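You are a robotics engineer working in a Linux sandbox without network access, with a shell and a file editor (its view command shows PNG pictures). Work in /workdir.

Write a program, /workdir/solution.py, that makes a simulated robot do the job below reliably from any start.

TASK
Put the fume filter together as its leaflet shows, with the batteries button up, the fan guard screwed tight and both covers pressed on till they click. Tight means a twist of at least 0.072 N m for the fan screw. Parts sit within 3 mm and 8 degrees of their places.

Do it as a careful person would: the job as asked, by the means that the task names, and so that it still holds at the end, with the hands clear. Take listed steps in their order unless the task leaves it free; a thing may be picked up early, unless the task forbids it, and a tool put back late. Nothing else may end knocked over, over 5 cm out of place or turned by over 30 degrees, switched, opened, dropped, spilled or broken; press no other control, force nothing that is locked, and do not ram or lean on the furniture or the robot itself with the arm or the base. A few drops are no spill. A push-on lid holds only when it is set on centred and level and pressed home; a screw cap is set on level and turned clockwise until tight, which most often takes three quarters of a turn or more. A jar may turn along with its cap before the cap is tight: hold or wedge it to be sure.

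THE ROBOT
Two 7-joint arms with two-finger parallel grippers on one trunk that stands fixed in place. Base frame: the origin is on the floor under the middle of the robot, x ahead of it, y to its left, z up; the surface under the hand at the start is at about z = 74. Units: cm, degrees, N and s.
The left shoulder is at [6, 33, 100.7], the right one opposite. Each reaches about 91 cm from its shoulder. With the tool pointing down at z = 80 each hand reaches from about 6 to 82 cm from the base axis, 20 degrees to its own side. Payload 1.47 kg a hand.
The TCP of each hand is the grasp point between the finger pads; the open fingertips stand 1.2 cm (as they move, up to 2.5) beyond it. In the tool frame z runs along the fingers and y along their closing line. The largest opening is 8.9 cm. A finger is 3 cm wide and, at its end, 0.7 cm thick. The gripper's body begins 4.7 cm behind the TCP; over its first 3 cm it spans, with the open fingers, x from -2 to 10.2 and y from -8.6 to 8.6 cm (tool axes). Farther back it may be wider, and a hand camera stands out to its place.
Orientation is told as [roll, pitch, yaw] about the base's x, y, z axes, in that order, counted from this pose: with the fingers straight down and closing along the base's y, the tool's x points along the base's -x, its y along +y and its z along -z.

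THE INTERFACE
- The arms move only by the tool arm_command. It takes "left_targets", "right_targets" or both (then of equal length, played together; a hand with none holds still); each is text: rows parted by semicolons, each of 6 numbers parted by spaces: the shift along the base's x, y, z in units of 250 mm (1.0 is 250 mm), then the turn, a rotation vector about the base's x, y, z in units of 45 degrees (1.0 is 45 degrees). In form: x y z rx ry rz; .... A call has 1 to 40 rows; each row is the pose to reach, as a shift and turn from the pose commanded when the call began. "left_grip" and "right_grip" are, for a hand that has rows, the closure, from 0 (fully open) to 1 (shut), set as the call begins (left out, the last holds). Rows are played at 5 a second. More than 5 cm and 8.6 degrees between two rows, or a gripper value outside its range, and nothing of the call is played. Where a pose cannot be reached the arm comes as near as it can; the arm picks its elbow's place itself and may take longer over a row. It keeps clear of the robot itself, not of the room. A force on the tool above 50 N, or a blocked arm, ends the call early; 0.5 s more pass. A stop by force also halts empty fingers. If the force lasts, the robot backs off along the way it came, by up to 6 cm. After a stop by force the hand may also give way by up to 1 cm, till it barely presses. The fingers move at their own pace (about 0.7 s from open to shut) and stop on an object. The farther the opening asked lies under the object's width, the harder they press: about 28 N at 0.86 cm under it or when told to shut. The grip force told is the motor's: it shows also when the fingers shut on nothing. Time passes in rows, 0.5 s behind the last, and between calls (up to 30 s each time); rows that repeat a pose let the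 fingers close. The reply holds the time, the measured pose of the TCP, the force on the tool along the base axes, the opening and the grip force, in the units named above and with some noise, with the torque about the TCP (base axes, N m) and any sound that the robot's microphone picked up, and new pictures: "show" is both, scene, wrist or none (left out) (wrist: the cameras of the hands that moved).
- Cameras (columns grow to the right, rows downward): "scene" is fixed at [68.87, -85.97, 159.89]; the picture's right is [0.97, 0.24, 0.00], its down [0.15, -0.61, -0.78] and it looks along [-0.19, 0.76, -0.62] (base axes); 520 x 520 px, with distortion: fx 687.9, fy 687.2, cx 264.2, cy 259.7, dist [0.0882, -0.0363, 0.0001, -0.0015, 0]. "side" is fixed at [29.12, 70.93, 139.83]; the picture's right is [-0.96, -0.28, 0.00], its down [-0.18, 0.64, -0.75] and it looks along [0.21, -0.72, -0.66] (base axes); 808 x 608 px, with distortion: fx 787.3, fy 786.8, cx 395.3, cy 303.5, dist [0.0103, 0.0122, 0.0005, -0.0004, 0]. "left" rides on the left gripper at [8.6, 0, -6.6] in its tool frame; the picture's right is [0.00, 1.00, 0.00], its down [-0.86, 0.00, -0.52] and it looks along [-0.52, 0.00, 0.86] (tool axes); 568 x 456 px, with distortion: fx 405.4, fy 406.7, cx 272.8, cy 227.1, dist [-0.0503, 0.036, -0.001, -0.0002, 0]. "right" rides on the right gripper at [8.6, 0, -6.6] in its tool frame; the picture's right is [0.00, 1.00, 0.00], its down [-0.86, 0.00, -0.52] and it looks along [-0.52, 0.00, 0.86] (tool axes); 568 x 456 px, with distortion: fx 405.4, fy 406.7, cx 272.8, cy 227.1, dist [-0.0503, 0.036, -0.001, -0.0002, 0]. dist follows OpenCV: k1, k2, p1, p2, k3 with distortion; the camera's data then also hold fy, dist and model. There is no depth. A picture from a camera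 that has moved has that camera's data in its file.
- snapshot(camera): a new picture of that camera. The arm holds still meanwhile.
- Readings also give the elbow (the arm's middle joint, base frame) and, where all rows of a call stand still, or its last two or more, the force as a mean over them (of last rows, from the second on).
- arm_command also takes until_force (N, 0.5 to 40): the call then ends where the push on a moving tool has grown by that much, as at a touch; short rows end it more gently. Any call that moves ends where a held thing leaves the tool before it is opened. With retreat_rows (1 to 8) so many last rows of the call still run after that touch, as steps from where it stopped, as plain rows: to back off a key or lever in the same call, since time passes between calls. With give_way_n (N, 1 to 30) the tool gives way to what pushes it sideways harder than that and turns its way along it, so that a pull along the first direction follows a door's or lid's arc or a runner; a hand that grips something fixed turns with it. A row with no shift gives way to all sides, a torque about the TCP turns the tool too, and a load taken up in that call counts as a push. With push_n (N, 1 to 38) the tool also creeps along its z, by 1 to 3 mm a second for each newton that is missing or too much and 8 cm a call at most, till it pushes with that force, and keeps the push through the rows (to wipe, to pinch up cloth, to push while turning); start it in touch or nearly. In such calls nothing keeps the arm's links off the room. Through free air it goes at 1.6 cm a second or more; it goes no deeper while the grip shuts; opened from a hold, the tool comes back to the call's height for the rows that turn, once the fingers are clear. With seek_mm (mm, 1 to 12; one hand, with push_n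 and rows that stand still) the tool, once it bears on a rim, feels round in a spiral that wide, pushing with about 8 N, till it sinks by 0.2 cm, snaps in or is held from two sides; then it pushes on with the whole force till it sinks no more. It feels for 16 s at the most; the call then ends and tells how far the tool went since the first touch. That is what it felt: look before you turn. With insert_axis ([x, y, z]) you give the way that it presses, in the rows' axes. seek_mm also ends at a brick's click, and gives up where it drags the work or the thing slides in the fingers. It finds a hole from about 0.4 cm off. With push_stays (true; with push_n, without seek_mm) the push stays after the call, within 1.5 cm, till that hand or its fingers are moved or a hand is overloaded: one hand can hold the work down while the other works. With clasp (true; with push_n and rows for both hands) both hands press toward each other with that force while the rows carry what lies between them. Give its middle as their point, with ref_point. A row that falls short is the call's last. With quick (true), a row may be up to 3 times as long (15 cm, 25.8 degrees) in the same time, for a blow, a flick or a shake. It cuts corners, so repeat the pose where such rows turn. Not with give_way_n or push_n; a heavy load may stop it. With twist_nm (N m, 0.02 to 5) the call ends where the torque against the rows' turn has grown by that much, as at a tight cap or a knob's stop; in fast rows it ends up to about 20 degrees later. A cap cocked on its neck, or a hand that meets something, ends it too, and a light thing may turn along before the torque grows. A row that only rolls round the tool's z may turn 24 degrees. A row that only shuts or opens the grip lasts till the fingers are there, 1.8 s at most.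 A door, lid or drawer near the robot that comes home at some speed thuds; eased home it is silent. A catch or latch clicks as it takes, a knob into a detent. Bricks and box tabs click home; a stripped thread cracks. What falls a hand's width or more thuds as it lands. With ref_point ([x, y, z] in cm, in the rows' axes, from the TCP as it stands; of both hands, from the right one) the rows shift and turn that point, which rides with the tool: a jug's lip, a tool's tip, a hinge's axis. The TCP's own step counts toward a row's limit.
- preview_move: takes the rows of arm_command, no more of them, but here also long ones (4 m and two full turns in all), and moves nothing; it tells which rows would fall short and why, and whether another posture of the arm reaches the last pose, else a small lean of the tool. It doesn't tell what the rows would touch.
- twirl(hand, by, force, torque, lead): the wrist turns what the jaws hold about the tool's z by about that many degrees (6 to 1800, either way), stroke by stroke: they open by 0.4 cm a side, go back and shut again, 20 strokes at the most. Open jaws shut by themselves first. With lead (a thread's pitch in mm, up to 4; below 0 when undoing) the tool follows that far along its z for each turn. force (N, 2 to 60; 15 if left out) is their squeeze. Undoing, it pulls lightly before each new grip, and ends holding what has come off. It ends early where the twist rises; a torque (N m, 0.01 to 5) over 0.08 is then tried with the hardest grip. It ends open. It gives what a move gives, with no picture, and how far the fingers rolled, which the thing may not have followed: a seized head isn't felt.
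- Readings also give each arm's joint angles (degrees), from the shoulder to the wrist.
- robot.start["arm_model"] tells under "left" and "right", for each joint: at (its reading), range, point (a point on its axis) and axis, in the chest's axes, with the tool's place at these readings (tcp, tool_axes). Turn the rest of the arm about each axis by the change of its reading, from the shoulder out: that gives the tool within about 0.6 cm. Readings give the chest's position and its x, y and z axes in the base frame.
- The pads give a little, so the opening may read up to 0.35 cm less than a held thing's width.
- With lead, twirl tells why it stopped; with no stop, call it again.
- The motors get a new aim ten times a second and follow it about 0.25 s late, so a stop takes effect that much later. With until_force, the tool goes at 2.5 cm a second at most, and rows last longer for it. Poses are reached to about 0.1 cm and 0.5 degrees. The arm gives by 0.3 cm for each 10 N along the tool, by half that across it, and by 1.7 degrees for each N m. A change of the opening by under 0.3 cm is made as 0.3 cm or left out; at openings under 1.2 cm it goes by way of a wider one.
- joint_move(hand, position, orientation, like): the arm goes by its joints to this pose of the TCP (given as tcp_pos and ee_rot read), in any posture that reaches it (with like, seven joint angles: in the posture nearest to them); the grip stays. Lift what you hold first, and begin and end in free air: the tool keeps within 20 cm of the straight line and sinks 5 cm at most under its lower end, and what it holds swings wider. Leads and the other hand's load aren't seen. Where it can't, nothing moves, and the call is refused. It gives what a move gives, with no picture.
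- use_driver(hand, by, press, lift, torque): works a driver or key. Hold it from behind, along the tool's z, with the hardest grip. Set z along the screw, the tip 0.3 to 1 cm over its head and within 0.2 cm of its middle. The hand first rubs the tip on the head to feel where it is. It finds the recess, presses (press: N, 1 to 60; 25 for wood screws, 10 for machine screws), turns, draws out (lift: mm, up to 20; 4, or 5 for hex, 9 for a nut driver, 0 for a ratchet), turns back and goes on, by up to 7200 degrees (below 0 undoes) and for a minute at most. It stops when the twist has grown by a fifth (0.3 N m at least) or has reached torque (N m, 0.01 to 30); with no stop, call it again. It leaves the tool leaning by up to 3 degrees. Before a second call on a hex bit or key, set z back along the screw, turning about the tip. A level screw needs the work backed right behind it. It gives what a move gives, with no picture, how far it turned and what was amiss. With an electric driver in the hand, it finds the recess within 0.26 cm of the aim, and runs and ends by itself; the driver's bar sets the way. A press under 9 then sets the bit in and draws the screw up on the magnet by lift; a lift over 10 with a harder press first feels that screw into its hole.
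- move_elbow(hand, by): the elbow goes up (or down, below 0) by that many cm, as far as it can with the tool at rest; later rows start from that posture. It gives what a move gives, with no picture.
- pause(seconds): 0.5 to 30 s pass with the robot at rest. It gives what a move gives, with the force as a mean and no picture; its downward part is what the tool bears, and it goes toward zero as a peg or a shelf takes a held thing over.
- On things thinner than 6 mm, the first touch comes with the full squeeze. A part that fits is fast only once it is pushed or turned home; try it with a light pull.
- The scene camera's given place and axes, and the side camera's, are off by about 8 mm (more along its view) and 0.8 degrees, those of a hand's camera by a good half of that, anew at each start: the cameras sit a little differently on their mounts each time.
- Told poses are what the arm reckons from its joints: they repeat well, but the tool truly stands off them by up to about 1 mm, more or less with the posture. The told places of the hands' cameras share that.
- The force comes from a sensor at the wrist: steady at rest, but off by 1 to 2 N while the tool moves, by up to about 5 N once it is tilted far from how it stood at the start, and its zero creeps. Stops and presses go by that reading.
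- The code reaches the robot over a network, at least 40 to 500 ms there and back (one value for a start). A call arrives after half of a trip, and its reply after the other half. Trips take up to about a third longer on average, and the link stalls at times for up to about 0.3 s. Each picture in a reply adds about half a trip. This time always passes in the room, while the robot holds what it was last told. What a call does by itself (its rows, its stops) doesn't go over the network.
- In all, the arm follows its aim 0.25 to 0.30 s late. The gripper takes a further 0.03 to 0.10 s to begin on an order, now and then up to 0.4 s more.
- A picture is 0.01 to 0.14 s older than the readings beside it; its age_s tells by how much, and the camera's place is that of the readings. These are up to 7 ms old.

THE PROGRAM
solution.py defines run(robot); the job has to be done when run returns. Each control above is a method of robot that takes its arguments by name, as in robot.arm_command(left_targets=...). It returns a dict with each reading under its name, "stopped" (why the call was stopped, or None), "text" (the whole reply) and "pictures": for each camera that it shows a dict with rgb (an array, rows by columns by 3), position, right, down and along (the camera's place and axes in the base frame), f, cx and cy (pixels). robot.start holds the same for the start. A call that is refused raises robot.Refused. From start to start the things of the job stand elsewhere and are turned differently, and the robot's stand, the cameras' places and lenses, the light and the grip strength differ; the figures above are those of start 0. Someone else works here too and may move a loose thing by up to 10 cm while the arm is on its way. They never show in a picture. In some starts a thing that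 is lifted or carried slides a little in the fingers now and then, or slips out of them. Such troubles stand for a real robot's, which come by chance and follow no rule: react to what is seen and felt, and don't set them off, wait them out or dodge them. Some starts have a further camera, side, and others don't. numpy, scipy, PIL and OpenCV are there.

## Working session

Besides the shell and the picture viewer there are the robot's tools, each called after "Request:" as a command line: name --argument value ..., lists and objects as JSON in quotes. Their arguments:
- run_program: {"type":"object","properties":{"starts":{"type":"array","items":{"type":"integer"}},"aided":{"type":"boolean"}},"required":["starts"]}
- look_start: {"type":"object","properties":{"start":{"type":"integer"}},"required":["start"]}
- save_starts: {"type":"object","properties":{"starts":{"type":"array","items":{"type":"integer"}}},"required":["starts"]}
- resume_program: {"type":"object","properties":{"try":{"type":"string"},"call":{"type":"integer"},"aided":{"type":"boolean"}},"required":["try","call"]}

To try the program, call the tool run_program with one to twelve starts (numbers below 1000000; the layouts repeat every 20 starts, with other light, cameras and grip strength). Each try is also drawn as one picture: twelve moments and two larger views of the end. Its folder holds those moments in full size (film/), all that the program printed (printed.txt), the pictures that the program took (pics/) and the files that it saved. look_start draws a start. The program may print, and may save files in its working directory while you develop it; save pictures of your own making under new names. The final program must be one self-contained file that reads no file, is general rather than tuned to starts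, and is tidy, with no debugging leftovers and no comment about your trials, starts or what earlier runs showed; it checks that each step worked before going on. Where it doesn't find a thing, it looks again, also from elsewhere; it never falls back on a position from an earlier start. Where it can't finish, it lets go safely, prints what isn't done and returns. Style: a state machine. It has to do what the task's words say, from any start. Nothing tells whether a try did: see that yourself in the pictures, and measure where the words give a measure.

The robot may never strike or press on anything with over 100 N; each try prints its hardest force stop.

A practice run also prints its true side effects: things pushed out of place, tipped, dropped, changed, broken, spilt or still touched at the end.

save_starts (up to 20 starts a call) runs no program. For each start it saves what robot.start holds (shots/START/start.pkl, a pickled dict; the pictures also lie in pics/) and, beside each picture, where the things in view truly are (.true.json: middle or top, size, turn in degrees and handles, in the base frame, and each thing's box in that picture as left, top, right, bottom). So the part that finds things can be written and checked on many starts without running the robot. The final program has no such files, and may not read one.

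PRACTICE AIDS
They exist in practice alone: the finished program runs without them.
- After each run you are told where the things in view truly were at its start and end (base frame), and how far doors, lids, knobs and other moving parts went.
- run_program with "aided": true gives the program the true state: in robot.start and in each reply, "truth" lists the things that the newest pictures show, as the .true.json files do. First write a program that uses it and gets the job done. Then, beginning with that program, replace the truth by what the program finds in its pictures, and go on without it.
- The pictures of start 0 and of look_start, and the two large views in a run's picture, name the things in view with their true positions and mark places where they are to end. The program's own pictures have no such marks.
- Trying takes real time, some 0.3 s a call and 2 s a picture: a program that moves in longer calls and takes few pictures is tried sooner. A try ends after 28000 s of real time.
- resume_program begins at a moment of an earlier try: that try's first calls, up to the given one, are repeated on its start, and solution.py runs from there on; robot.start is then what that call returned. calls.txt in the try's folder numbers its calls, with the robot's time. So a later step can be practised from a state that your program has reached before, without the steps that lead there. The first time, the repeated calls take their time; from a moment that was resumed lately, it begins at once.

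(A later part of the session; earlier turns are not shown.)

```bash
cd /workdir; cat src/h_arm.py src/d_things.py
```

```text
# --------------------------------------------------------------------------- moving

class Arm:
    """One arm: keeps track of the commanded pose and moves by absolute poses."""

    def __init__(self, robot, hand):
        self.robot, self.hand, self.mount = robot, hand, Mount()
        self.reading = robot.start
        self.commanded = self.told
        self.gripped = None  # the opening at which the fingers stopped on a part
        self.sounds = ""

    def read(self, name):
        return self.reading[f"{self.hand}_{name}"]

    @property
    def told(self):
        pose = shift(*self.read("tcp_pos"))
        pose[:3, :3] = Rotation.from_euler("xyz", self.read("ee_rot"), degrees=True).as_matrix()
        return pose @ DOWN

    @property
    def tool(self):
        return self.mount.base @ self.told @ self.mount.tool

    @property
    def aim(self):
        return self.mount.base @ self.commanded @ self.mount.tool

    @property
    def width(self):
        return self.read("grip_width")

    def as_told(self, pose):
        return inverse(self.mount.base) @ pose @ inverse(self.mount.tool)

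    def call(self, control, **arguments):
        self.reading = getattr(self.robot, control)(**arguments)
        self.sounds += str(self.reading.get("heard") or "")
        if self.gripped and self.width < self.gripped - 0.3:
            self.gripped, self.commanded = None, self.told
            raise Trouble("the part has left the fingers")
        return self.reading["stopped"]

    def play(self, poses, opening=None, **options):
        """Plays poses as rows. Returns why the call was stopped, or None."""
        poses = [self.as_told(pose) for pose in poses]
        rows = [np.r_[(pose[:3, 3] - self.commanded[:3, 3]) / 25,
                      rotation_vector(pose @ inverse(self.commanded)) / 45] for pose in poses]
        options[f"{self.hand}_targets"] = ";".join(" ".join(f"{v:.6f}" for v in row) for row in rows)
        if opening is not None:
            options[f"{self.hand}_grip"] = float(np.clip(1 - opening / OPEN, 0, 1))
        stopped = self.call("arm_command", **options)
        strayed = stopped or distance(self.told, poses[-1]) > 1.5 or "push_n" in options
        self.commanded = self.told if strayed else poses[-1]
        return stopped

    def glide(self, target, step=3.0, rest=0, **options):
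        """Goes straight to a pose, step cm a row, and stays there for rest rows."""
        count = math.ceil(max(distance(target, self.aim) / step, swivel(target, self.aim) / 7, 1e-6))
        return self.play(straight(self.aim, target, min(count, 40 - rest)) + [target] * rest, **options)

    def follow(self, legs):
        """Plays the legs of a route, coming to rest at each corner."""
        poses = [pose for leg in legs for pose in leg + leg[-1:]]
        for first in range(0, len(poses), 40):
            stopped = self.play(poses[first:first + 40])
            if stopped:
                return stopped
        return None

    def steer(self, target, steps=3, **options):
        """Goes to a pose in a few calls, each making up for what the one before fell short."""
        for pose in straight(self.tool, target, steps):
            stopped = self.glide(pose @ inverse(self.tool) @ self.aim, 0.5, **options)
            if stopped:
                return stopped
        return None

    def feel(self, target, force, step=0.5):
        """Goes to a pose, or as far as a touch: a stop past which a further go does not get."""
        for go in range(4):
            before = self.tool
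            if not self.glide(target, step, until_force=force):
                return False
            if go and distance(before, self.tool) < 0.1:
                break
        return True

    def press(self, pushes):
        """Presses along the tool, ever harder, till something is heard to snap. Returns whether it was."""
        for push in pushes:
            if "snap" not in self.sounds:
                self.play([self.aim] * 8, push_n=push)
        return "snap" in self.sounds

    def set_opening(self, opening):
        self.gripped = None
        self.play([self.aim], opening)

    def swing(self, target):
        """Goes by the joints to a pose in free air. Unlike rows, this ends in the posture that was planned."""
        told = self.as_told(target)
        angles = Rotation.from_matrix((told @ inverse(DOWN))[:3, :3]).as_euler("xyz", degrees=True)
        stopped = self.call("joint_move", hand=self.hand, position=told[:3, 3].tolist(),
                            orientation=angles.tolist(), like=posture(self.hand, target)[0].tolist())
        self.commanded = self.told if stopped else told
        return stopped

    def look(self):
        return View(self.robot.snapshot(camera=self.hand)["pictures"][self.hand], self.width, self.mount)


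GLANCES = ((0, 0), (90, 0), (90, 50), (180, 10), (45, 15), (135, 15), (90, 31), (0, 15), (45, -10))


def parked(hand):
    return placed_at(facing(hand, 60), (28, SIDE[hand] * 50, 105))


class Rig:
    """The two arms at the bench: one works while the other waits aside."""

    def __init__(self, robot, world):
        self.world = world
        self.arms = {hand: Arm(robot, hand) for hand in HANDS}
        self.arm = self.arms["right"]
        self.part = self.hold = None  # the part in the fingers, and its pose in the tool
        self.hold_seen = False        # whether the last look bore that pose out
        self.slid = False             # whether it has slid by a way that is not known in full

    @property
    def load(self):
        return self.part.kind.boxes.at(self.hold) if self.part else Boxes()

    @property
    def held(self):
        return self.arm.tool @ self.hold

    def use(self, hand):
        if hand != self.arm.hand:
            self.travel(parked(self.arm.hand))
            self.arm = self.arms[hand]

    def rise(self):
        """Goes straight up until the fingers and their load are over the parts."""
        lowest = (finger_boxes(round(self.arm.width, 1)) + self.load).at(self.arm.tool).corners()[..., 2].min()
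        way = self.world.level(BOARD_TOP + TRAVEL_HEIGHT) - lowest
        if way > 0.1:
            self.arm.glide(raised(self.arm.aim, way), 2.0)

    def travel(self, goal):
        """Goes to a pose over the things: with a load on a straight way, else by the joints."""
        arm, space = self.arm, Space(self.world, self.arm.hand, self.part)
        legs = space.route(arm.aim, goal, arm.width, self.load)
        if legs is None and not self.part:
            self.rise()
            arm.swing(parked(arm.hand))
            legs = space.route(arm.aim, goal, arm.width)
        if legs is None:
            raise NoWay("the arm finds no way")
        stopped = arm.follow(legs) if self.part else any(self.sweep(leg, space) for leg in legs)
        if stopped or distance(arm.tool, goal) > 0.8 or swivel(arm.tool, goal) > 3:
            raise Trouble("the arm was stopped on its way")

    def sweep(self, leg, space):
        """Goes along a leg by the joints; where that is refused, by rows. Returns whether it was stopped."""
        arm = self.arm
        try:
            return any(arm.swing(pose) for pose in space.swings(arm.aim, leg, arm.width))
        except arm.robot.Refused:
            nearest = np.argmin([distance(pose, arm.aim) + swivel(pose, arm.aim) for pose in leg])
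            return arm.glide(leg[nearest]) or arm.follow([leg[nearest:]])

    def outlook(self, hand, yaw, pitch, point, away):
        """A free pose from which the hand's camera sees a point from about so far; or None."""
        space = Space(self.world, hand)
        for more in range(0, 10, 2):
            pose = aimed_at(facing(hand, yaw, pitch), point, away + more)
            lowest = (finger_boxes(OPEN) + hand_boxes(OPEN)).at(pose).corners()[..., 2].min()
            if lowest > self.world.level(BOARD_TOP + TRAVEL_HEIGHT) and space.room(pose, OPEN) > 0.6:
                return pose
        return None

    def views_from(self, hand, poses):
        self.use(hand)
        views = []
        for pose in poses:
            with contextlib.suppress(NoWay):
                self.travel(pose)
                views.append(self.arm.look())
        return views

    def views_of(self, point, away=19):
        """Up to four views of a point from different sides, by the hand that is best placed for it."""
        poses = {hand: [self.outlook(hand, yaw, pitch, point, away) for yaw, pitch in GLANCES] for hand in HANDS}
        hand = max(HANDS, key=lambda hand: 2 * sum(pose is not None for pose in poses[hand][:4])
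                   + 1.5 * (hand == self.arm.hand) + SIDE[hand] * point[1] / 20)
        return self.views_from(hand, [pose for pose in poses[hand] if pose is not None][:4])

    def grasp(self, transfer):
        """Shuts the fingers on a part and checks that they hold it as planned."""
        arm, kind, width = self.arm, transfer.part.kind, transfer.grip.width
        hold = squared(kind, inverse(arm.tool) @ transfer.pose)
        arm.set_opening(0.0 if kind in (SCREW, DRIVER) else width - 0.9)
        least = width - 0.4 if kind is not SCREW else 0.8 if transfer.grip.fits else 0.35
        if not least < arm.width < width + (0.4 if kind is not SCREW or transfer.grip.fits else 1.5):
            arm.set_opening(transfer.opening)
            raise Trouble("the fingers missed the part")
        if kind is DRIVER and (arm.width > 3.27) != (abs(hold[1, 1]) > 0.7):  # its sides look much alike
            hold, transfer.goal = hold @ turn(Z, 90), transfer.goal @ turn(Z, 90)
        arm.gripped, self.part, self.hold, self.slid = arm.width, transfer.part, hold, False

    def slid_fit(self, views, guess, pivot, shifts, depth):
        """The best fit of the held part, from guesses that are shifted and spun in the plane of the pads.
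        The pivot's y axis stands square to that plane; along its z axis the guess is good to depth."""
        kind = self.part.kind
        spins, lean = ((0,), 0.1) if kind is SCREW else ((0, -5, 5, -10, 10), 0.5)
        tries = [(fit_pose(views, kind.edges, pivot @ shift(*way) @ turn(Y, spin) @ inverse(pivot) @ guess,
                           (0.3, 0.03, depth, 0.2, lean, 0.2), NEAR, pivot=pivot), spin)
                 for way in shifts for spin in spins]
        return max(tries, key=lambda entry: entry[0].share - 0.1 * distance(entry[0].pose, guess)
                   - 0.015 * abs(entry[1]))[0]

    def check_hold(self, views):
        """Measures how the part sits in the fingers, where it may have slid."""
        view, kind = views[-1], self.part.kind
        guess = view.tool @ self.hold
        if kind is SCREW:  # its lean cannot be told from the views, so that is left as it is
            pivot, spreads = guess, (0.01, 0.01, 0.15, 0.1, 0.1, 0.1)
        else:
            pivot = view.tool @ shift(z=fingertip(self.arm.width) - 0.8)
            spreads = (0.1, 0.03, 0.015, 0.2, 0.3, 6 if kind is DRIVER else 0.2)
        fit = fit_pose(views, kind.edges, guess, spreads, NEAR[1:], pivot=pivot)
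        firm = slid = fit  #DEV
        if fit.share < 0.8:
            reach = 6 if kind is DRIVER else 3
            shifts = [(0.3 * k, 0, depth) for k in range(-reach, reach + 1) for depth in (0, -0.2, 0.35)]
            ray = frame(guess[:3, 3] - view.eye, view.tool[:3, 1], guess[:3, 3])
            slid = self.slid_fit(views, guess, ray, shifts, 0.025)
            if slid.share > fit.share + 0.2:
                fit, self.slid = slid, True
        note("hold", kind.name, six(inverse(pivot) @ fit.pose @ inverse(guess) @ pivot), round(firm.share, 2), round(slid.share, 2), fit.count, "SLID" * self.slid); show(view, kind.edges, fit.pose, "hold")  #DEV
        self.hold_seen = fit.share > 0.3
        if self.hold_seen:
            self.hold = inverse(view.tool) @ fit.pose

    def come_down(self, tool):
        """Brings the held part down to a pose of the tool and checks its hold.
        Returns views that show it before different grounds, all as from that pose."""
        self.travel(raised(tool, 2.5))
        views = [self.arm.look()]
        self.arm.glide(tool, 1.0, until_force=5)
        views.append(self.arm.look())
        views = [view.as_from(views[-1]) for view in views]
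        self.check_hold(views)
        return views

    def gauge(self, pose, views):
        """Feels how far the held part has slid along the camera's line of sight, which the views cannot
        tell: sets it down on a rim, beside the pose in which its foot is level with that rim."""
        arm, kind, view = self.arm, self.part.kind, views[-1]
        space, beside = Space(self.world, arm.hand, self.part), 0.6 * unit(arm.tool[:3, 1] * (1, 1, 0))
        outward = np.copysign(1, beside @ (pose - self.world.housing)[:3, 3])
        pose = max((shift(*side * beside) @ pose for side in (outward, -outward)),
                   key=lambda pose: space.room(self.carrying(pose, 1.0), arm.width, self.load))
        arm.steer(self.carrying(pose, 0.8), 2, until_force=4)
        if arm.feel(self.carrying(pose, -0.7), 2, 0.06):
            guess, lower = view.tool @ self.hold, self.held[2, 3] - pose[2, 3]
            foot = place(guess, -kind.size[2] / 2 * np.sign(guess[2, 2]) * Z)
            way = (foot - view.eye) * lower / (view.eye[2] - foot[2])
            fit = self.slid_fit(views, shift(*way) @ guess, frame(-Z, view.tool[:3, 1], foot + way), [(0, 0, 0)], 0.003)
            note("gauge", round(lower, 2), six(inverse(view.tool) @ fit.pose @ inverse(guess) @ view.tool), round(fit.share, 2)); show(view, kind.edges, fit.pose, "hold")  #DEV
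            self.hold, self.slid = inverse(view.tool) @ fit.pose, False
        arm.glide(raised(arm.aim, pose[2, 3] + 0.9 - self.held[2, 3]), 0.5)

    def carrying(self, pose, over=0.0):
        """The tool's pose that has the held part so far over a pose."""
        return raised(pose, over) @ inverse(self.hold)

    def lower(self, pose, force, rim=0.0, beyond=0.3):
        """Lowers the held part to a little beyond a pose, or till it bears on something; it creeps
        past a rim that lies so far over the pose. Returns how far over the pose it ends."""
        for over, step in ((max(rim - 0.3, -beyond), 0.06), (-beyond, 0.3)):
            way = pose[2, 3] + over - self.held[2, 3]
            if way < -0.1 and self.arm.feel(raised(self.arm.aim, way), force, step):
                break
        note("lowered", six(shift(*-pose[:3, 3]) @ self.held @ inverse(pose) @ shift(*pose[:3, 3])))  #DEV
        return self.held[2, 3] - pose[2, 3]

    def lose(self):
        """Takes note that the held part has fallen: it lies somewhere under the hand."""
        floor = self.world.floor(self.held[None, :3, 3], self.part)[0]
        self.part.pose = raised(self.held, floor + 1 - self.held[2, 3])
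        self.part = self.hold = None

    def release(self):
        self.part.pose = self.held
        self.arm.set_opening(np.clip(self.arm.width + 0.8, 1.8, OPEN))
        self.part = self.hold = None
        self.arm.glide(raised(self.arm.aim, 5), 2.0)


# --------------------------------------------------------------------------- the things
# The housing's frame lies in the middle of its deck, with x toward the fan.

DECK = 78.5            # where the search for the housing begins
BOARD_TOP, TABLE_TOP, COLLAR, GUARD_TOP = -3.6, -4.5, 0.4, 1.73
FAN_X, SCREW_Y, WELL_X, WELL_Y = 5.5, 2.7, -7.4, 1.2
SLOTS = ((-4.4, 1.08), (-2.5, 1.68), (-0.3, 1.68))
SLOT_LENGTH = 4.68


def housing_edges():
    edges = Edges.rectangle(np.zeros(3), 18.4, 8.0) + Edges.ring(FAN_X * X, 1.99, 1)
    for side in (-1, 1):
        edges += Edges.ring(np.array([FAN_X, side * SCREW_Y, 0]), 0.245, 1)
        edges += Edges.ring(np.array([WELL_X, side * WELL_Y, COLLAR]), 0.935, 1)
    for x, width in SLOTS:
        edges += Edges.rectangle(np.array([x, 0, COLLAR]), width, SLOT_LENGTH, 1)
    return edges


HOUSING_EDGES = housing_edges()
HOUSING_BOXES = Boxes.spanning((-9.2, 9.2, -4, 4, BOARD_TOP, 0), (-5.2, 1.0, -2.6, 2.6, 0, COLLAR),
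                               (-8.7, -6.1, -2.45, 2.45, 0, COLLAR),
                               (2.65, 8.35, -2, 2, 0, COLLAR), (4, 7, -3.75, 3.75, 0, COLLAR))
BOARD = (-33, 33, -22, 11)
BOARD_BOXES = Boxes.spanning((*BOARD, TABLE_TOP, BOARD_TOP))
BENCH_BOXES = BOARD_BOXES + Boxes.spanning((-80, 80, -60, 60, -12, TABLE_TOP))
UNSEEN_BOXES = Boxes.spanning(  # whatever else may lie beyond the board's ends
    (-80, BOARD[0] - 4, -30, 20, TABLE_TOP, -0.3), (BOARD[1] + 4, 80, -30, 20, TABLE_TOP, -0.3))
BLOCK_BOXES = Boxes.spanning(  # the wooden blocks that are fixed to the board
    (-10.05, 10.05, -3.5, -1.5, BOARD_TOP, -2.9), (-10.05, 10.05, 1.5, 3.5, BOARD_TOP, -2.9),
    (-8.7, -6.7, -4.85, 4.85, BOARD_TOP, -2.9), (6.7, 8.7, -4.85, 4.85, BOARD_TOP, -2.9),
    (13.6, 19.4, -9.7, -7.3, BOARD_TOP, -2.3), (25.3, 27.7, -10.7, -8.3, BOARD_TOP, -0.6),
    (-27.7, -27.05, -7.2, -4.8, BOARD_TOP, -2.5), (-25.95, -25.3, -7.2, -4.8, BOARD_TOP, -2.5))
LEAFLET_WIDTH, LEAFLET_LENGTH, LEAFLET_SLOPE = 42.0, 30.0, 62.0
LEAFLET_BOXES = Boxes.spanning((-LEAFLET_WIDTH / 2, LEAFLET_WIDTH / 2, 0, LEAFLET_LENGTH, -1.5, 0))


@dataclass(eq=False)
class Grip:
    """A way to hold a part: the tool's pose in its frame, with the fingertips level with the
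    point that is gripped; they go from least to most deeper."""
    pose: np.ndarray
    width: float
    least: float
    most: float
    cost: float
    fits: bool = False  # good for fitting the part into its seat

    @property
    def tilt(self):
        return angle_between(self.pose[:3, 2], -Z)

    def tool(self, depth):
        return self.pose @ shift(z=depth - fingertip(self.width))


def approach(across, tilt, offset=0.0, height=0.0, skew=0.0, lean=0.0):
    """The tool on an upright part: closing along one of its axes, tilted about that axis, turned by
    skew and tilted again by lean. It passes the point at a height on the part's axis by offset."""
    return frame(-Z, across, height * Z) @ turn(Y, -tilt) @ turn(Z, skew) @ turn(Y, -lean) @ shift(-offset)


@dataclass(eq=False)
class Kind:
    name: str
    count: int
    size: tuple
    colours: tuple  # names of Shades, the most telling first
    edges: Edges
    skin: np.ndarray
    boxes: Boxes
    turns: list  # the rotations that leave it the same
    rests: list  # the rotations in which it stays on a level surface, the handiest first
    grips: list
    tell: Edges = Edges()  # the edges that tell its top from its foot
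    trust: float = 0.15    # how much its colours count against its edges
    bulk: Boxes = None     # of a hollow part, what nothing can reach into

    @property
    def is_round(self):
        return self.turns is ROUND

    def hull(self):
        """The points on which it may rest."""
        return self.edges.points[::1 + len(self.edges.points) // 250]

    def resting(self, rest):
        """Its pose over a level surface on which it rests in this rotation."""
        return raised(rest, -place(rest, self.edges.points)[:, 2].min())


UPRIGHT, FLAT, ON_EDGE, UPSIDE_DOWN = np.eye(4), turn(Y, 90), turn(X, 90), turn(X, 180)
ROUND = [turn(Z, yaw) for yaw in range(0, 360, 15)]
HALF_TURN = [UPRIGHT, turn(Z, 180)]
ANY_END = HALF_TURN + [UPSIDE_DOWN, turn(Y, 180)]
HEAD, SCREW_TIP = 1.05, -1.3  # the middle of a screw's head and its tip, along the screw


def block_grips(size, bite, fitting, axes=(0, 1)):
    """Grips of a block, at least bite deep; fitting gives the cost of each axis that may fit it."""
    least, most = bite - size[2] / 2, min(size[2] / 2, 2.4 - size[2] / 2)
    grips = [Grip(approach((X, Y)[axis], 0, offset), size[axis], least, most,
                  fitting.get(axis, 0.5) + abs(offset), axis in fitting)
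             for axis in axes for offset in (0, 0.4, -0.4)]
    poses = [(approach((X, Y)[axis], side * tilt, offset), 1 + tilt / 30 + abs(offset))
             for axis in axes for side in (1, -1) for offset in (0, 0.6, -0.6)
             for tilt in (20, 35, 45, 60, 90, 120, 135, 180)]
    poses += [(approach((X, Y)[axis], 90, skew=skew, lean=lean), 5 + abs(lean) / 30)
              for axis in axes for skew in (90, -90) for lean in (0, 20, -20)]
    for pose, cost in poses:
        _, width, length = np.abs(pose[:3, :3].T) @ size
        grips.append(Grip(pose, width, bite - length / 2, min(0.6, 3.4 - length / 2), cost))
    return grips


def screw_grips():
    """A screw is fitted with its head in the pads' corner: so it goes from lying to upright in one move.
    The other grips only move it, and hold it by the head or from end to end."""
    grips = [Grip(approach(Y, tilt, -1.17, HEAD), 0.9, 0.15, 0.3, abs(tilt - 30) / 20, True)
             for tilt in (24, 28, 33, 38)]
    slants = [(0, offset) for offset in (0, 0.8, -0.8, 1.25, -1.25)] + [
        (side * lean, side * 1.15) for lean in (12, 24, 40, 56) for side in (1, -1)]
    for (lean, offset), side in itertools.product(slants, (1, -1)):
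        cost = 1 + abs(lean) / 20 + abs(offset) / 4
        grips += [Grip(approach(Y, side * 84, offset, HEAD, skew, lean), 0.9, 0.1, 0.47, cost + abs(skew) / 15)
                  for skew in (0, 20, -20, 40, -40)]
        grips += [Grip(approach(Y, 84, offset, 0, side * 90, lean), 2.6, 0.1, 0.47, cost + 4)]
    return grips


def block(name, count, size, colours, turns, bite, fitting, marks=Edges()):
    rests = [UPRIGHT, FLAT, ON_EDGE] + [UPSIDE_DOWN] * (turns is HALF_TURN)
    return Kind(name, count, size, colours, Edges.box(np.array(size) - 0.02) + marks, box_skin(size),
                Boxes(np.zeros(3), np.eye(3), np.array(size) / 2), turns, rests, block_grips(size, bite, fitting))


def cap(name, size, colours, bite, fitting, marks=Edges()):
    hollow = Edges.rectangle(-size[2] / 2 * Z, size[0] - 0.45, size[1] - 0.45, 1, -Z)
    top = Boxes((size[2] / 2 - 0.22) * Z, np.eye(3), (size[0] / 2, size[1] / 2, 0.22))
    return replace(block(name, 1, size, colours, HALF_TURN, bite, fitting, marks), tell=hollow, bulk=top)


def opening_edges(top, *rings):
    """The openings in the top of the fan or its guard."""
    edges = Edges.ring(top * Z, 2.1, 1)
    for radius, dark in rings:
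        edges += Edges.ring(top * Z, radius, dark)
    for side in (-1, 1):
        edges += Edges.ring(np.array([0, side * SCREW_Y, top]), 0.305, 1)
    return edges


BATTERY = Kind("battery", 2, (1.8, 1.8, 5.2), ("green",),
               Edges.cylinder(0.9, -2.57, 2.42) + Edges.ring(2.45 * Z, 0.69),
               round_skin(0.9, -2.6, 2.45, ends=False), Boxes.rod(0.9, -2.6, 2.6), ROUND,
               [UPRIGHT, FLAT, UPSIDE_DOWN], block_grips((1.8, 1.8, 5.2), 1.0, {1: 0}, (1,)),
               tell=Edges.ring(2.6 * Z, 0.28, rim=True) + Edges.wall(0.28, 2.45, 2.6))
FILTER = block("yellow filter", 1, (1.0, 4.6, 5.2), ("yellow",), ANY_END, 1.0, {0: 0, 1: 0.6})
FILTER.skin = FILTER.skin[(np.abs(FILTER.skin[:, 0, 1:]) > (1.9, 2.2)).any(1)]  # its frame alone is yellow
CARTRIDGE = block("carbon cartridge", 2, (1.6, 4.6, 5.2), ("dark",), ANY_END, 1.0, {1: 0})
FAN = block("fan", 1, (5.0, 6.8, 1.4), ("orange", "dark"), HALF_TURN, 0.6, {0: 0, 1: 0.2}, opening_edges(0.7))
GUARD = cap("fan guard", (5.6, 7.4, 0.9), ("grille",), 0.45, {0: 0, 1: 0.2},
            opening_edges(0.45, (1.73, -1), (1.5, 1), (1.17, -1), (0.95, 1)))
GUARD.skin = round_skin(2.0, -0.45, 0.45)[-12:]  # the grille alone tells it from the table
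BLUE_COVER = cap("blue cover", (6.7, 5.7, 2.4), ("blue",), 1.0, {1: 0})
GREEN_COVER = cap("green cover", (3.1, 5.4, 2.4), ("green",), 1.0, {1: 0})
HEAD_EDGES = Edges.cylinder(0.45, 0.82, 1.28, 0.1)
SHANK_EDGES = (Edges.wall(0.24, -1.2, 0.8, spacing=0.12) + Edges.ring(SCREW_TIP * Z, 0.16, normal=-Z, rim=True)
               + Edges(core=Boxes.rod(0.39, 0.84, 1.26)))
SCREW = Kind("screw", 2, (0.9, 0.9, 2.6), ("shiny",), HEAD_EDGES + SHANK_EDGES,
             np.r_[round_skin(0.45, 0.8, 1.3, 0.2), round_skin(0.24, SCREW_TIP, 0.8, 0.2, False)],
             Boxes.rod(0.45, 0.8, 1.3) + Boxes.rod(0.24, SCREW_TIP, 0.8), ROUND,
             [turn(Y, 84), UPSIDE_DOWN], screw_grips(), trust=0.3)


def handle_edges():
    """The driver's handle: square with round corners, black between a yellow collar and cap."""
    heights = np.array([-0.25, 0.05, 0.3, 0.77, 1.0, 1.25, 1.5, 1.8, 2.1, 2.4, 2.7, 3.0, 3.3, 3.6,
                        3.95, 4.25, 4.45, 4.6, 4.69, 4.74])
    radii = np.array([1.24, 1.34, 1.31, 1.25, 1.32, 1.41, 1.47, 1.54, 1.57, 1.59, 1.59, 1.59, 1.59, 1.6,
                      1.61, 1.53, 1.34, 1.07, 0.58, 0.02])
    outs = compass(36)
    outs = outs / (np.abs(outs) ** 2.8).sum(1, keepdims=True) ** (1 / 2.8) * (0.97, 1.03, 1)
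    return (Edges.skin(radii[:, None, None] * outs + heights[:, None, None] * Z, {3: 1, 14: -1})
            + Edges.ring(heights[0] * Z, 1.3, normal=-Z, rim=True)
            + Edges(core=Boxes.rod(1.05, -0.2, 4.4) + Boxes.rod(1.33, 1.9, 4.1)))


DRIVER_TIP = -4.75
DRIVER = Kind("screwdriver", 1, (3.1, 3.3, 9.5), ("yellow", "dark"),
              handle_edges() + Edges.cylinder(0.25, DRIVER_TIP + 0.4, -0.3),
              np.r_[round_skin(1.6, 1.3, 4.6, 0.6), round_skin(1.3, -0.25, 1.3, 0.6, False)],
              Boxes.rod(1.7, 1.4, 4.75) + Boxes.rod(1.35, -0.3, 1.4) + Boxes.rod(0.3, DRIVER_TIP, -0.3),
              [UPRIGHT], [turn(axis, 88) for axis in (Y, X, -Y, -X)],
              [Grip(approach(across, tilt, 0, 2.9), 3.3, 1.0 - abs(tilt) / 60,
                    2.2 - abs(tilt) / 40, abs(tilt) / 20, abs(tilt) < 90)
               for across in (X, Y, -X, -Y) for tilt in (0, 30, -30, 45, -45, 60, -60, 90, -90)])
KINDS = (DRIVER, FAN, BLUE_COVER, GREEN_COVER, GUARD, BATTERY, CARTRIDGE, FILTER, SCREW)  # as searched for
STAND = shift(26.5, -9.5, BOARD_TOP - DRIVER_TIP)


@dataclass(eq=False)
class Part:
    kind: Kind
    pose: np.ndarray
    fitted: bool = False

    @property
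    def boxes(self):
        return self.kind.boxes.at(self.pose)
```

```bash
cd /workdir; cat src/f_search.py
```

```text
# --------------------------------------------------------------------------- finding the parts

class Trouble(Exception):
    """A step did not work out."""


class NoWay(Trouble):
    """The arm cannot get to a pose."""


class World:
    """What is known of the bench."""

    def __init__(self):
        self.housing = self.leaflet = None
        self.parts = []
        self.obstacles = Boxes()  # places at which something was felt that has not been seen
        self.mishaps = []         # the transfers in which taking a part has failed
        self.in_doubt = False     # whether the fan and its guard may have left their seats

    def level(self, height):
        return self.housing[2, 3] + height

    def loose(self, kind):
        return [part for part in self.parts if part.kind is kind and not part.fitted]

    def follow(self, views, without=None, screens=Boxes()):
        """Brings the place of the board, with all that is on it, up to date from views of the housing."""
        edges = sum((part.kind.edges.at(inverse(self.housing) @ part.pose) for part in self.parts
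                     if part.fitted and part.kind not in (SCREW, DRIVER) and part is not without), HOUSING_EDGES)
        fit = refit(views, edges, self.housing, (0.15, 0.15, 1e-3, 1e-3, 1e-3, 0.25), self.screens(without) + screens)
        note("housing", six(inverse(self.housing) @ fit.pose), round(fit.share, 2), fit.count); show(views[-1], edges, fit.pose, "housing")  #DEV
        if fit.share > 0.5 and fit.count > 50:
            for part in self.parts:
                part.pose = fit.pose @ inverse(self.housing) @ part.pose
            self.housing = fit.pose

    def screw_hole(self, screw, views, screens=Boxes()):
        """The top of the guard's hole that is nearest to a pose, as the views show it; None where
        they do not show the guard."""
        guard = next(part for part in self.parts if part.kind is GUARD)
        fit = refit(views, GUARD.edges, guard.pose, (0.15, 0.15, 0.03, 0.2, 0.2, 1),
                    self.screens(guard) + screens)
        note("guard", six(inverse(guard.pose) @ fit.pose), round(fit.share, 2), fit.count); show(views[0], GUARD.edges, fit.pose, "guard")  #DEV
        if fit.share < 0.45:
            self.in_doubt = True
            return None
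        holes = place(fit.pose, [(0, side * SCREW_Y, GUARD.size[2] / 2) for side in (1, -1)])
        return min(holes, key=lambda hole: np.linalg.norm(hole - screw[:3, 3]))

    def has_screw(self, seat, views):
        """Whether the views show a screw's seat, and none of them shows it empty."""
        shown = [(view, hole) for view in views if (hole := self.screw_hole(seat, [view])) is not None]
        return bool(shown) and not any(looks_empty(view, hole) for view, hole in shown)

    def stands_plainly(self, part):
        """Whether a part stands upright on the board, with its middle well within the edge."""
        pose = inverse(self.housing) @ part.pose
        return (pose[2, 2] > 0.999 and abs(pose[2, 3] - part.kind.size[2] / 2 - BOARD_TOP) < 0.2
                and (pose[:2, 3] - 1 > BOARD[::2]).all() and (pose[:2, 3] + 1 < BOARD[1::2]).all())

    def lying_on_housing(self):
        """The loose parts that lie on the housing, the topmost first."""
        over = Boxes.spanning((-9.2, 9.2, -4, 4, 0, 9)).at(self.housing)
        parts = [part for part in self.parts
                 if not part.fitted and part.pose[2, 3] > self.level(0) and part.boxes.gap(over) < 0]
        return sorted(parts, key=lambda part: -part.pose[2, 3])

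    def lying(self, without=None):
        """The blocks, the housing and the parts."""
        return sum((part.boxes for part in self.parts if part is not without),
                   (HOUSING_BOXES + BLOCK_BOXES).at(self.housing))

    def things(self, without=None):
        """All that stands on the bench."""
        return self.lying(without) + LEAFLET_BOXES.at(self.leaflet)

    def screens(self, without=None):
        """What may hide a part's edges."""
        return (self.things(without) + BOARD_BOXES.at(self.housing)).grown(-0.08)

    def floor(self, points, without=None):
        """The height of what lies under each point."""
        tops = (self.lying(without) + BOARD_BOXES.at(self.housing)).tops(np.reshape(points, (-1, 3)))
        return np.maximum(tops, self.level(TABLE_TOP)).reshape(np.shape(points)[:-1])

    def within(self, points):
        """Which points lie on or round the board, and before the leaflet."""
        x, y, _ = np.moveaxis(place(inverse(self.housing), points), -1, 0)
        along, _, before = np.moveaxis(place(inverse(self.leaflet), points), -1, 0)
        return ((x > BOARD[0] - 12) & (x < BOARD[1] + 14) & (y > BOARD[2] - 5) & (y < BOARD[3] + 12)
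                & ((before > 0.1) | (np.abs(along) > LEAFLET_WIDTH / 2 + 1)))


class Shades:
    """For each pixel of a view, from 0 to 1, how well it fits the look of each kind of part."""

    def __init__(self, view, world):
        self.free = view.free > 0
        self.greener, self.bluer = np.moveaxis(view.tint - view.mount.white.astype(np.float32), 2, 0).copy()
        self.light = np.log(view.soft.max(2) + 10)
        plain = np.log(view.rgb.mean(2) + 10)
        self.detail = np.abs(cv2.GaussianBlur(plain, (0, 0), 0.6) - cv2.GaussianBlur(plain, (0, 0), 1.6))
        self.scale = view.focal[0] / (view.eye[2] - world.level(BOARD_TOP))  # pixels to a cm
        self.housing = view.outline(HOUSING_BOXES.at(world.housing)) > 0
        self.wood = view.covered(BOARD_BOXES.at(world.housing)) & ~self.housing
        self.table = ~(self.wood | self.housing | view.covered(LEAFLET_BOXES.at(world.leaflet)))

    def usual(self, image, surface):
        chosen = surface & self.free
        return np.percentile(image[chosen], 60) if chosen.any() else 0.0

    def thin(self, image, across):
        """By how much streaks and spots up to so many cm across stand over their ground."""
        disc = cv2.getStructuringElement(cv2.MORPH_ELLIPSE, (2 * round(across * self.scale / 2) + 1,) * 2)
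        return cv2.morphologyEx(image, cv2.MORPH_TOPHAT, disc)

    def green(self):
        return ramp(self.greener - 0.6 * self.bluer, 0.13, 0.24) * ramp(self.greener, 0.06, 0.18)

    def blue(self):
        return ramp(self.bluer, 0.28, 0.45) * ramp(self.bluer - self.greener, 0.1, 0.25)

    def yellow(self):
        return ramp(self.bluer - 1.3 * self.greener, -0.38, -0.58)

    def orange(self):
        return ramp(self.greener - 0.25 * self.bluer, -0.14, -0.22)

    def grey(self):
        """Neither coloured nor wood."""
        wood = min(self.usual(self.bluer, self.wood), -0.3)
        return (ramp(self.bluer, wood + 0.05, wood + 0.2) * (1 - self.blue)
                * ramp(self.greener - self.bluer, 0.3, 0.2) * (1 - self.green))

    def dark(self):
        darker = self.wood.astype(np.float32)
        for surface in (self.housing, self.table):
            darker[surface] = ramp(self.light[surface] - self.usual(self.light, surface), -0.1, -0.45)
        return self.grey * darker

    def grille(self):
        slots = cv2.GaussianBlur(self.thin(-self.light, 0.6), (0, 0), 0.4 * self.scale)
        return ramp(slots, 0.03, 0.15) * cv2.GaussianBlur(self.grey, (0, 0), 0.4 * self.scale)

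    def shiny(self):
        detail = cv2.GaussianBlur(self.detail, (0, 0), 1.1)
        busy = ramp(detail - 1.3 * np.median(detail), 0.003, 0.025)
        corners = cv2.cornerMinEigenVal(self.light, 2 * round(0.8 * self.scale) + 1)
        compact = ramp(np.sqrt(np.maximum(corners, 0)) * self.scale, 0.08, 0.25)  # no part of a long line
        gleam = np.where(self.wood, self.thin(self.bluer, 1.5), 0.5 * self.thin(self.light, 1.3))
        return compact * (0.4 * busy + 0.6 * ramp(gleam, 0.03, 0.25) * np.minimum(1, 0.3 + 2 * busy))


def off_rest(kind, pose):
    """How many degrees a pose leans from the nearest in which the part rests on a level surface."""
    return angle_between(nearest_up(kind, pose), pose[2, :3])


def nearest_up(kind, pose):
    """The part's own axis that would point up if it settled from this pose."""
    if kind.is_round:
        ups = [np.r_[unit(pose[2, :2] + 1e-9) * np.linalg.norm(rest[2, :2]), rest[2, 2]] for rest in kind.rests]
    else:
        ups = [(rest @ spin)[2, :3] for rest in kind.rests for spin in kind.turns]
    return max(ups, key=lambda up: up @ pose[2, :3])


def is_level(kind, pose):
    return off_rest(kind, pose) < 3


class Search:
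    """Looks for one kind of part in some views: first by its colours, then by its edges."""

    def __init__(self, world, kind, views, without=None):
        self.world, self.kind, self.views, self.without = world, kind, views, without
        self.screens = world.screens(without)
        self.votes = {view: self.votes_of(view, kind.colours) for view in views}

    def votes_of(self, view, colours):
        """For each pixel, from -1 to 1, whether it shows such a part; 0 where it cannot tell."""
        view.shades = view.shades or Shades(view, self.world)
        likeness = np.max([getattr(view.shades, colour) for colour in colours], 0)
        known = sum((part.boxes for part in self.world.parts if part is not self.without),
                    BLOCK_BOXES.at(self.world.housing))
        clear = view.free * (1 - view.outline(known.grown(0.1)))
        return cv2.GaussianBlur(((2 * likeness - 1) * clear).astype(np.float32), (0, 0), 0.8)

    def seeds(self, most, thorough):
        """The patches that look most like the part: a point of each, and from where it was seen."""
        found, span = [], sorted(self.kind.size)[1]
        for view in self.views:
            votes = self.votes[view] if thorough else (
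                self.votes_of(view, self.kind.colours[:1]) * (view.shades.wood + 0.6 * view.shades.table))
            votes = np.maximum(votes, 0)[::2, ::2]
            blur = max(0.25 * span, 0.35) * view.shades.scale / 2
            weight = cv2.GaussianBlur(votes, (0, 0), blur) - 0.8 * cv2.GaussianBlur(votes, (0, 0), 3 * blur)
            peaks = (weight == ndimage.maximum_filter(weight, int(2 * blur) + 3)) & (weight > 0.02)
            pixels = [2 * pixel for pixel in np.argwhere(peaks)[:, ::-1] if view.inside(2 * pixel, 12)]
            for column, row in pixels:
                point = view.on_level((column, row), self.world.level(BOARD_TOP + min(self.kind.size) / 2))[0]
                found.append((weight[row // 2, column // 2], point, view.eye))
        seeds = []
        for _, point, eye in sorted(found, key=lambda entry: -entry[0]):
            if self.world.within(point) and all(np.linalg.norm(point - other) > 0.4 * span + 1 for other, _ in seeds):
                seeds.append((point, eye))
        return seeds[:most]

    def best_views(self, point, most=4):
        """The nearest views that show a point."""
        shown = [view for view in self.views if view.inside(view.project(point), 15)
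                 and not (view.fingers() + self.screens).hide(view.eye, point[None])[0]]
        return sorted(shown, key=lambda view: np.linalg.norm(view.eye - point))[:most]

    def attitudes(self, leaning):
        """Rotations to try: the part's rests, or else the leans between them, at all yaws."""
        kind = self.kind
        if leaning:
            leans = (22, 45, 68) + (112, 135) * (kind in (SCREW, DRIVER))
            rests = [turn(axis, lean) for axis in (Y, X)[:2 - kind.is_round] for lean in leans]
        else:
            rests = kind.rests[:2 if kind.is_round else 3]
        upright = [kind.is_round and abs(rest[2, 2]) > 0.99 for rest in rests]
        whole = leaning or kind in (SCREW, DRIVER)
        return [turn(Z, yaw) @ rest for rest, same in zip(rests, upright)
                for yaw in range(0, 1 if same else 360 if whole else 180, 15 if leaning else 10)]

    def levels(self, point, eye):
        """The heights of the surfaces on which a part that is seen along this ray may rest."""
        heights = self.world.level(np.arange(TABLE_TOP, 4, 0.5))
        ray = eye + np.outer((heights - eye[2]) / (point[2] - eye[2]), point - eye)
        points = ray[:, None] + 1.2 * compass(4)
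        floors = self.world.floor(points, self.without)
        over = points[..., 2] - floors
        return np.unique(np.round(floors[(over > 0) & (over < max(self.kind.size) / 2 + 0.5)], 2))[:3]

    def evidence(self, pose, view, shifts, edges=None):
        """How well a view bears out a pose, for each of some shifts of it:
        by the given edges alone, else by all of the part's edges and colours."""
        middle, trust = pose[:3, 3], 0.0 if edges else self.kind.trust
        edges, skin = (edges or self.kind.edges).at(pose), self.kind.skin @ pose[:3, :3].T
        areas = skin[:, 1] @ unit(view.eye - middle)
        some, patches = (np.flatnonzero(shown) for shown in (edges.facing(view.eye), areas > 0))
        some, patches = some[::1 + len(some) // 70], patches[::1 + len(patches) // 50]
        points, count = np.r_[edges.points[some], middle + skin[patches, 0]], len(some)
        pixels = view.project(points)
        ways = view.project(points[:count] + 0.01 * edges.ways[some]) - pixels[:count]
        layers = np.round(np.arctan2(ways[:, 0], -ways[:, 1]) * 8 / np.pi).astype(int) % 8
        shown = view.inside(pixels) & ~self.screens.hide(view.eye, points + 0.03 * (view.eye - points))
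        moves = view.project(middle + shifts) - view.project(middle)
        columns, rows = (np.clip((pixels[:, None, k] + moves[:, k] + 0.5).astype(int), 0, view.size[k] - 1)
                         for k in (0, 1))
        shown = shown[:, None] * view.free[rows, columns]
        edged = view.slopes[layers[:, None], rows[:count], columns[:count]].astype(float) * shown[:count]
        coloured = self.votes[view][rows[count:], columns[count:]] * shown[count:]
        return edged.sum(0) / max(count, 1) + trust * areas[patches] @ coloured / (areas[patches].sum() + 1e-6)

    def guesses(self, point, eye, views, leaning, most=5):
        """The poses near a seed that the views bear out best."""
        steps = np.linspace(-1, 1, 17) * (0.4 + max(self.kind.size) / 4.5)
        shifts = np.array([(x, y, 0) for x in steps for y in steps])
        found = []
        for level, attitude in itertools.product(self.levels(point, eye), self.attitudes(leaning)):
            height = level - place(attitude, self.kind.hull)[:, 2].min()
            pose = placed_at(attitude, eye + (point - eye) * (height - eye[2]) / (point[2] - eye[2]))
            merits = sum(self.evidence(pose, view, shifts) for view in views)
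            found.append((merits.max(), shift(*shifts[merits.argmax()]) @ pose))
        found.sort(key=lambda entry: -entry[0])
        return [pose for merit, pose in found[:most] if merit > 0.6 * found[0][0]]

    def polished(self, pose, views, leaning):
        """A guess moved in ever smaller steps to where the evidence is greatest, and its merit."""
        slants = range(-leaning, leaning + 1)
        ways = np.array(list(itertools.product(range(-3, 4), range(-3, 4), slants)))
        for size in (1.0, 0.6, 0.35, 0.2):
            tries, shifts = [], 0.1 * size * ways
            for yaw, lean in itertools.product((0, -1, 1), slants):
                spin = turn(Z, 5 * size * yaw) @ turn(np.cross(Z, pose[:3, 2]) + 1e-9, 9 * size * lean)
                turned = placed_at(spin @ pose, pose[:3, 3])
                merits = sum(self.evidence(turned, view, shifts) for view in views) / len(views)
                tries.append((merits.max(), shift(*shifts[merits.argmax()]) @ turned))
            merit, pose = max(tries, key=lambda entry: entry[0])
        ends = np.outer((-2.7, 2.7), unit(pose[:3, 2] * (1, 1, 0) + 1e-9))
        beyond = sum(self.evidence(pose, view, ends) for view in views) / len(views)
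        return pose, 2 * (merit - max(0.0, beyond.max()))  # a rib or a line of print runs on past its ends

    def marked(self, edges, pose, views):
        """Some edges at a pose, with what the views show near them."""
        return Fit(pose, [find_marks(view, edges, pose, 3, self.screens + view.fingers()) for view in views])

    def proof(self, pose, views):
        """From 0 to 1, how plainly the views show both the head and the shank of a screw."""
        head, shank = (np.mean([self.evidence(pose, view, np.zeros((1, 3)), edges) for view in views])
                       for edges in (HEAD_EDGES, SHANK_EDGES))
        fit = self.marked(SCREW.edges, pose, views)
        return (min(head / 0.21, shank / 0.35, 1) + min(fit.support(1.2) / max(0.6 * fit.count, 1), 1)) / 2

    def levelled(self, pose):
        """The nearest pose in which the part rests on a level surface."""
        way = pose[:3, :3] @ nearest_up(self.kind, pose)
        level = placed_at(turn(np.cross(way, Z) + 1e-9, angle_between(way, Z)) @ pose, pose[:3, 3])
        floors = self.world.floor(pose[:3, 3] + 0.3 * compass(4), self.without)
        drops = floors - place(level, self.kind.edges.points)[:, 2].min()
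        return raised(level, drops[np.abs(drops).argmin()])

    def fitted(self, guess, views, spreads, pivot=None, rounds=NEAR):
        """A guess moved onto the edges in the views, and its merit from 0 to 1."""
        fit = fit_pose(views, self.kind.edges, guess, spreads, rounds, self.screens, pivot)
        skin, votes, areas = self.kind.skin @ fit.pose[:3, :3].T, 0.0, 1e-6
        for view in views:
            pixels = view.project(fit.pose[:3, 3] + skin[:, 0])
            shown = np.maximum(skin[:, 1] @ unit(view.eye - fit.pose[:3, 3]), 0) * view.inside(pixels)
            votes, areas = votes + shown @ view.sample(pixels[None], self.votes[view])[0], areas + shown.sum()
        return fit.pose, fit.share * (0.75 + 0.25 * votes / areas)

    def track(self, pose, views):
        """A known pose brought up to date, and its merit. Its height and lean are kept."""
        if self.kind is SCREW:
            return self.polished(pose, views, False)
        lean = 0.03 if is_level(self.kind, pose) and self.kind is not DRIVER else 2.0
        yaw = 0.01 if self.kind.is_round and abs(pose[2, 2]) > 0.99 else 6.0
        return self.fitted(pose, views, (0.4, 0.4, 0.01 + lean / 20, lean, lean, yaw))

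    def refined(self, guess, views):
        """The best pose near a guess, and its merit; lying level unless the views speak against it."""
        if self.kind is SCREW:
            pose, merit = self.polished(guess, views, not is_level(SCREW, guess))
        else:
            pose, merit = self.fitted(guess, views, (0.4, 0.4, 0.15, 5, 5, 8))
        level = self.levelled(pose)
        found = [] if is_level(self.kind, pose) and distance(level, pose) < 0.35 else [(pose, merit)]
        if off_rest(self.kind, pose) < 20:
            found.append(self.track(level, views))
        if self.kind is SCREW:
            found = [(pose, merit * ramp(self.proof(pose, views), 0.65, 0.95)) for pose, merit in found]
        return max(found, key=self.rank)

    def rank(self, entry):
        """A merit, less what makes the pose unlikely."""
        kind, (pose, merit) = self.kind, entry
        sunk = (kind.bulk or kind.boxes).at(pose).grown(-0.2).gap(self.screens) < 0
        if sunk or kind.boxes.at(pose).gap(self.screens + BENCH_BOXES.at(self.world.housing)) > 0.5:
            merit -= 1 if kind is SCREW else 0.25
        vain = sum(distance(pose, mishap.pose) < 1 for mishap in self.world.mishaps)
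        return (merit - 0.07 * (vain + (not is_level(kind, pose)))
                - 0.05 * (abs(nearest_up(kind, pose)[2] ** 2 - kind.rests[0][2, 2] ** 2) > 0.5))

    def righted(self, pose, views):
        """The pose or its turn upside down, whichever the telling edges bear out better."""
        def telling(candidate):
            fit = self.marked(self.kind.tell, candidate, views)
            return fit.support(1.5) - 0.4 * fit.count + candidate[2, 2]
        flips = [] if self.kind in (SCREW, DRIVER) else [pose @ UPSIDE_DOWN]
        return max([pose] + flips, key=telling)

    def around(self, point, eye, thorough=True, hints=()):
        """The best pose near a seed and its rank, or None. Hints are poses that the part may be near."""
        views = self.best_views(point)
        if not views:
            return None
        found = [self.refined(self.fitted(hint, views, (1, 1, 1, 15, 15, 15), rounds=WIDE)[0], views)
                 for hint in hints if self.kind is not SCREW]
        found += [self.refined(guess, views) for guess in self.guesses(point, eye, views[:3], False)]
        if max(map(self.rank, found), default=0.0) < 0.72 and (thorough or len(self.levels(point, eye)) != 1):
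            found += [self.refined(guess, views) for guess in self.guesses(point, eye, views[:3], True)]
        best = max(found, key=self.rank, default=None)
        return best and (best[0], self.rank(best) - 0.2 * (len(views) == 1))

    def best(self, thorough, shunned=()):
        """The likeliest pose of such a part and its rank, or None."""
        found = []
        for point, eye in self.seeds(12 if thorough else 6, thorough):
            entry = self.around(point, eye, thorough)
            if entry and all(distance(entry[0], pose) > 1.5 for pose in shunned):
                found.append(entry)
                if entry[1] > 0.6 and is_level(self.kind, entry[0]):
                    break
        return likeliest(found)

    def near(self, point, hints):
        """The likeliest pose of such a part at or round a point and its rank, or None."""
        found = self.around(point, self.views[0].eye, True, hints)
        return found if found and found[1] > 0.6 else likeliest((found, self.best(True)))

    def misses(self, pose):
        """Whether the views show a pose's place, but no such part there."""
        views = self.best_views(pose[:3, 3])
        return bool(views) and self.track(pose, views)[1] < 0.25

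    def in_stand(self):
        """The likeliest pose of the driver in its stand, where it may lean a little, and its merit."""
        tip = self.world.housing @ STAND @ shift(z=DRIVER_TIP)
        views = self.best_views(place(tip, -2 * DRIVER_TIP * Z))
        if not views:
            return self.world.housing @ STAND, 0.0
        leans = [UPRIGHT] + [turn(axis, 3) for axis in compass(4)]
        return likeliest(self.fitted(tip @ lean @ turn(Z, yaw) @ shift(z=-DRIVER_TIP), views,
                                     (0.05, 0.05, 0.03, 2, 2, 10), tip)
                         for lean in leans for yaw in range(-20, 160, 30))


def likeliest(entries):
    return max(filter(None, entries), key=lambda entry: entry[1], default=None)


def looks_empty(view, hole):
    """Whether a screw hole in the guard shows as a dark spot."""
    inside, around = (view.sample(view.project(hole + points)[None], view.soft)[0].mean(1)
                      for points in (np.r_[0.08 * compass(12), 0.2 * compass(12)], 0.55 * compass(24)))
    note("hole", round(np.percentile(inside, 85) / np.percentile(around, 60), 2))  #DEV
    return np.percentile(inside, 85) < 0.78 * np.percentile(around, 60)
```

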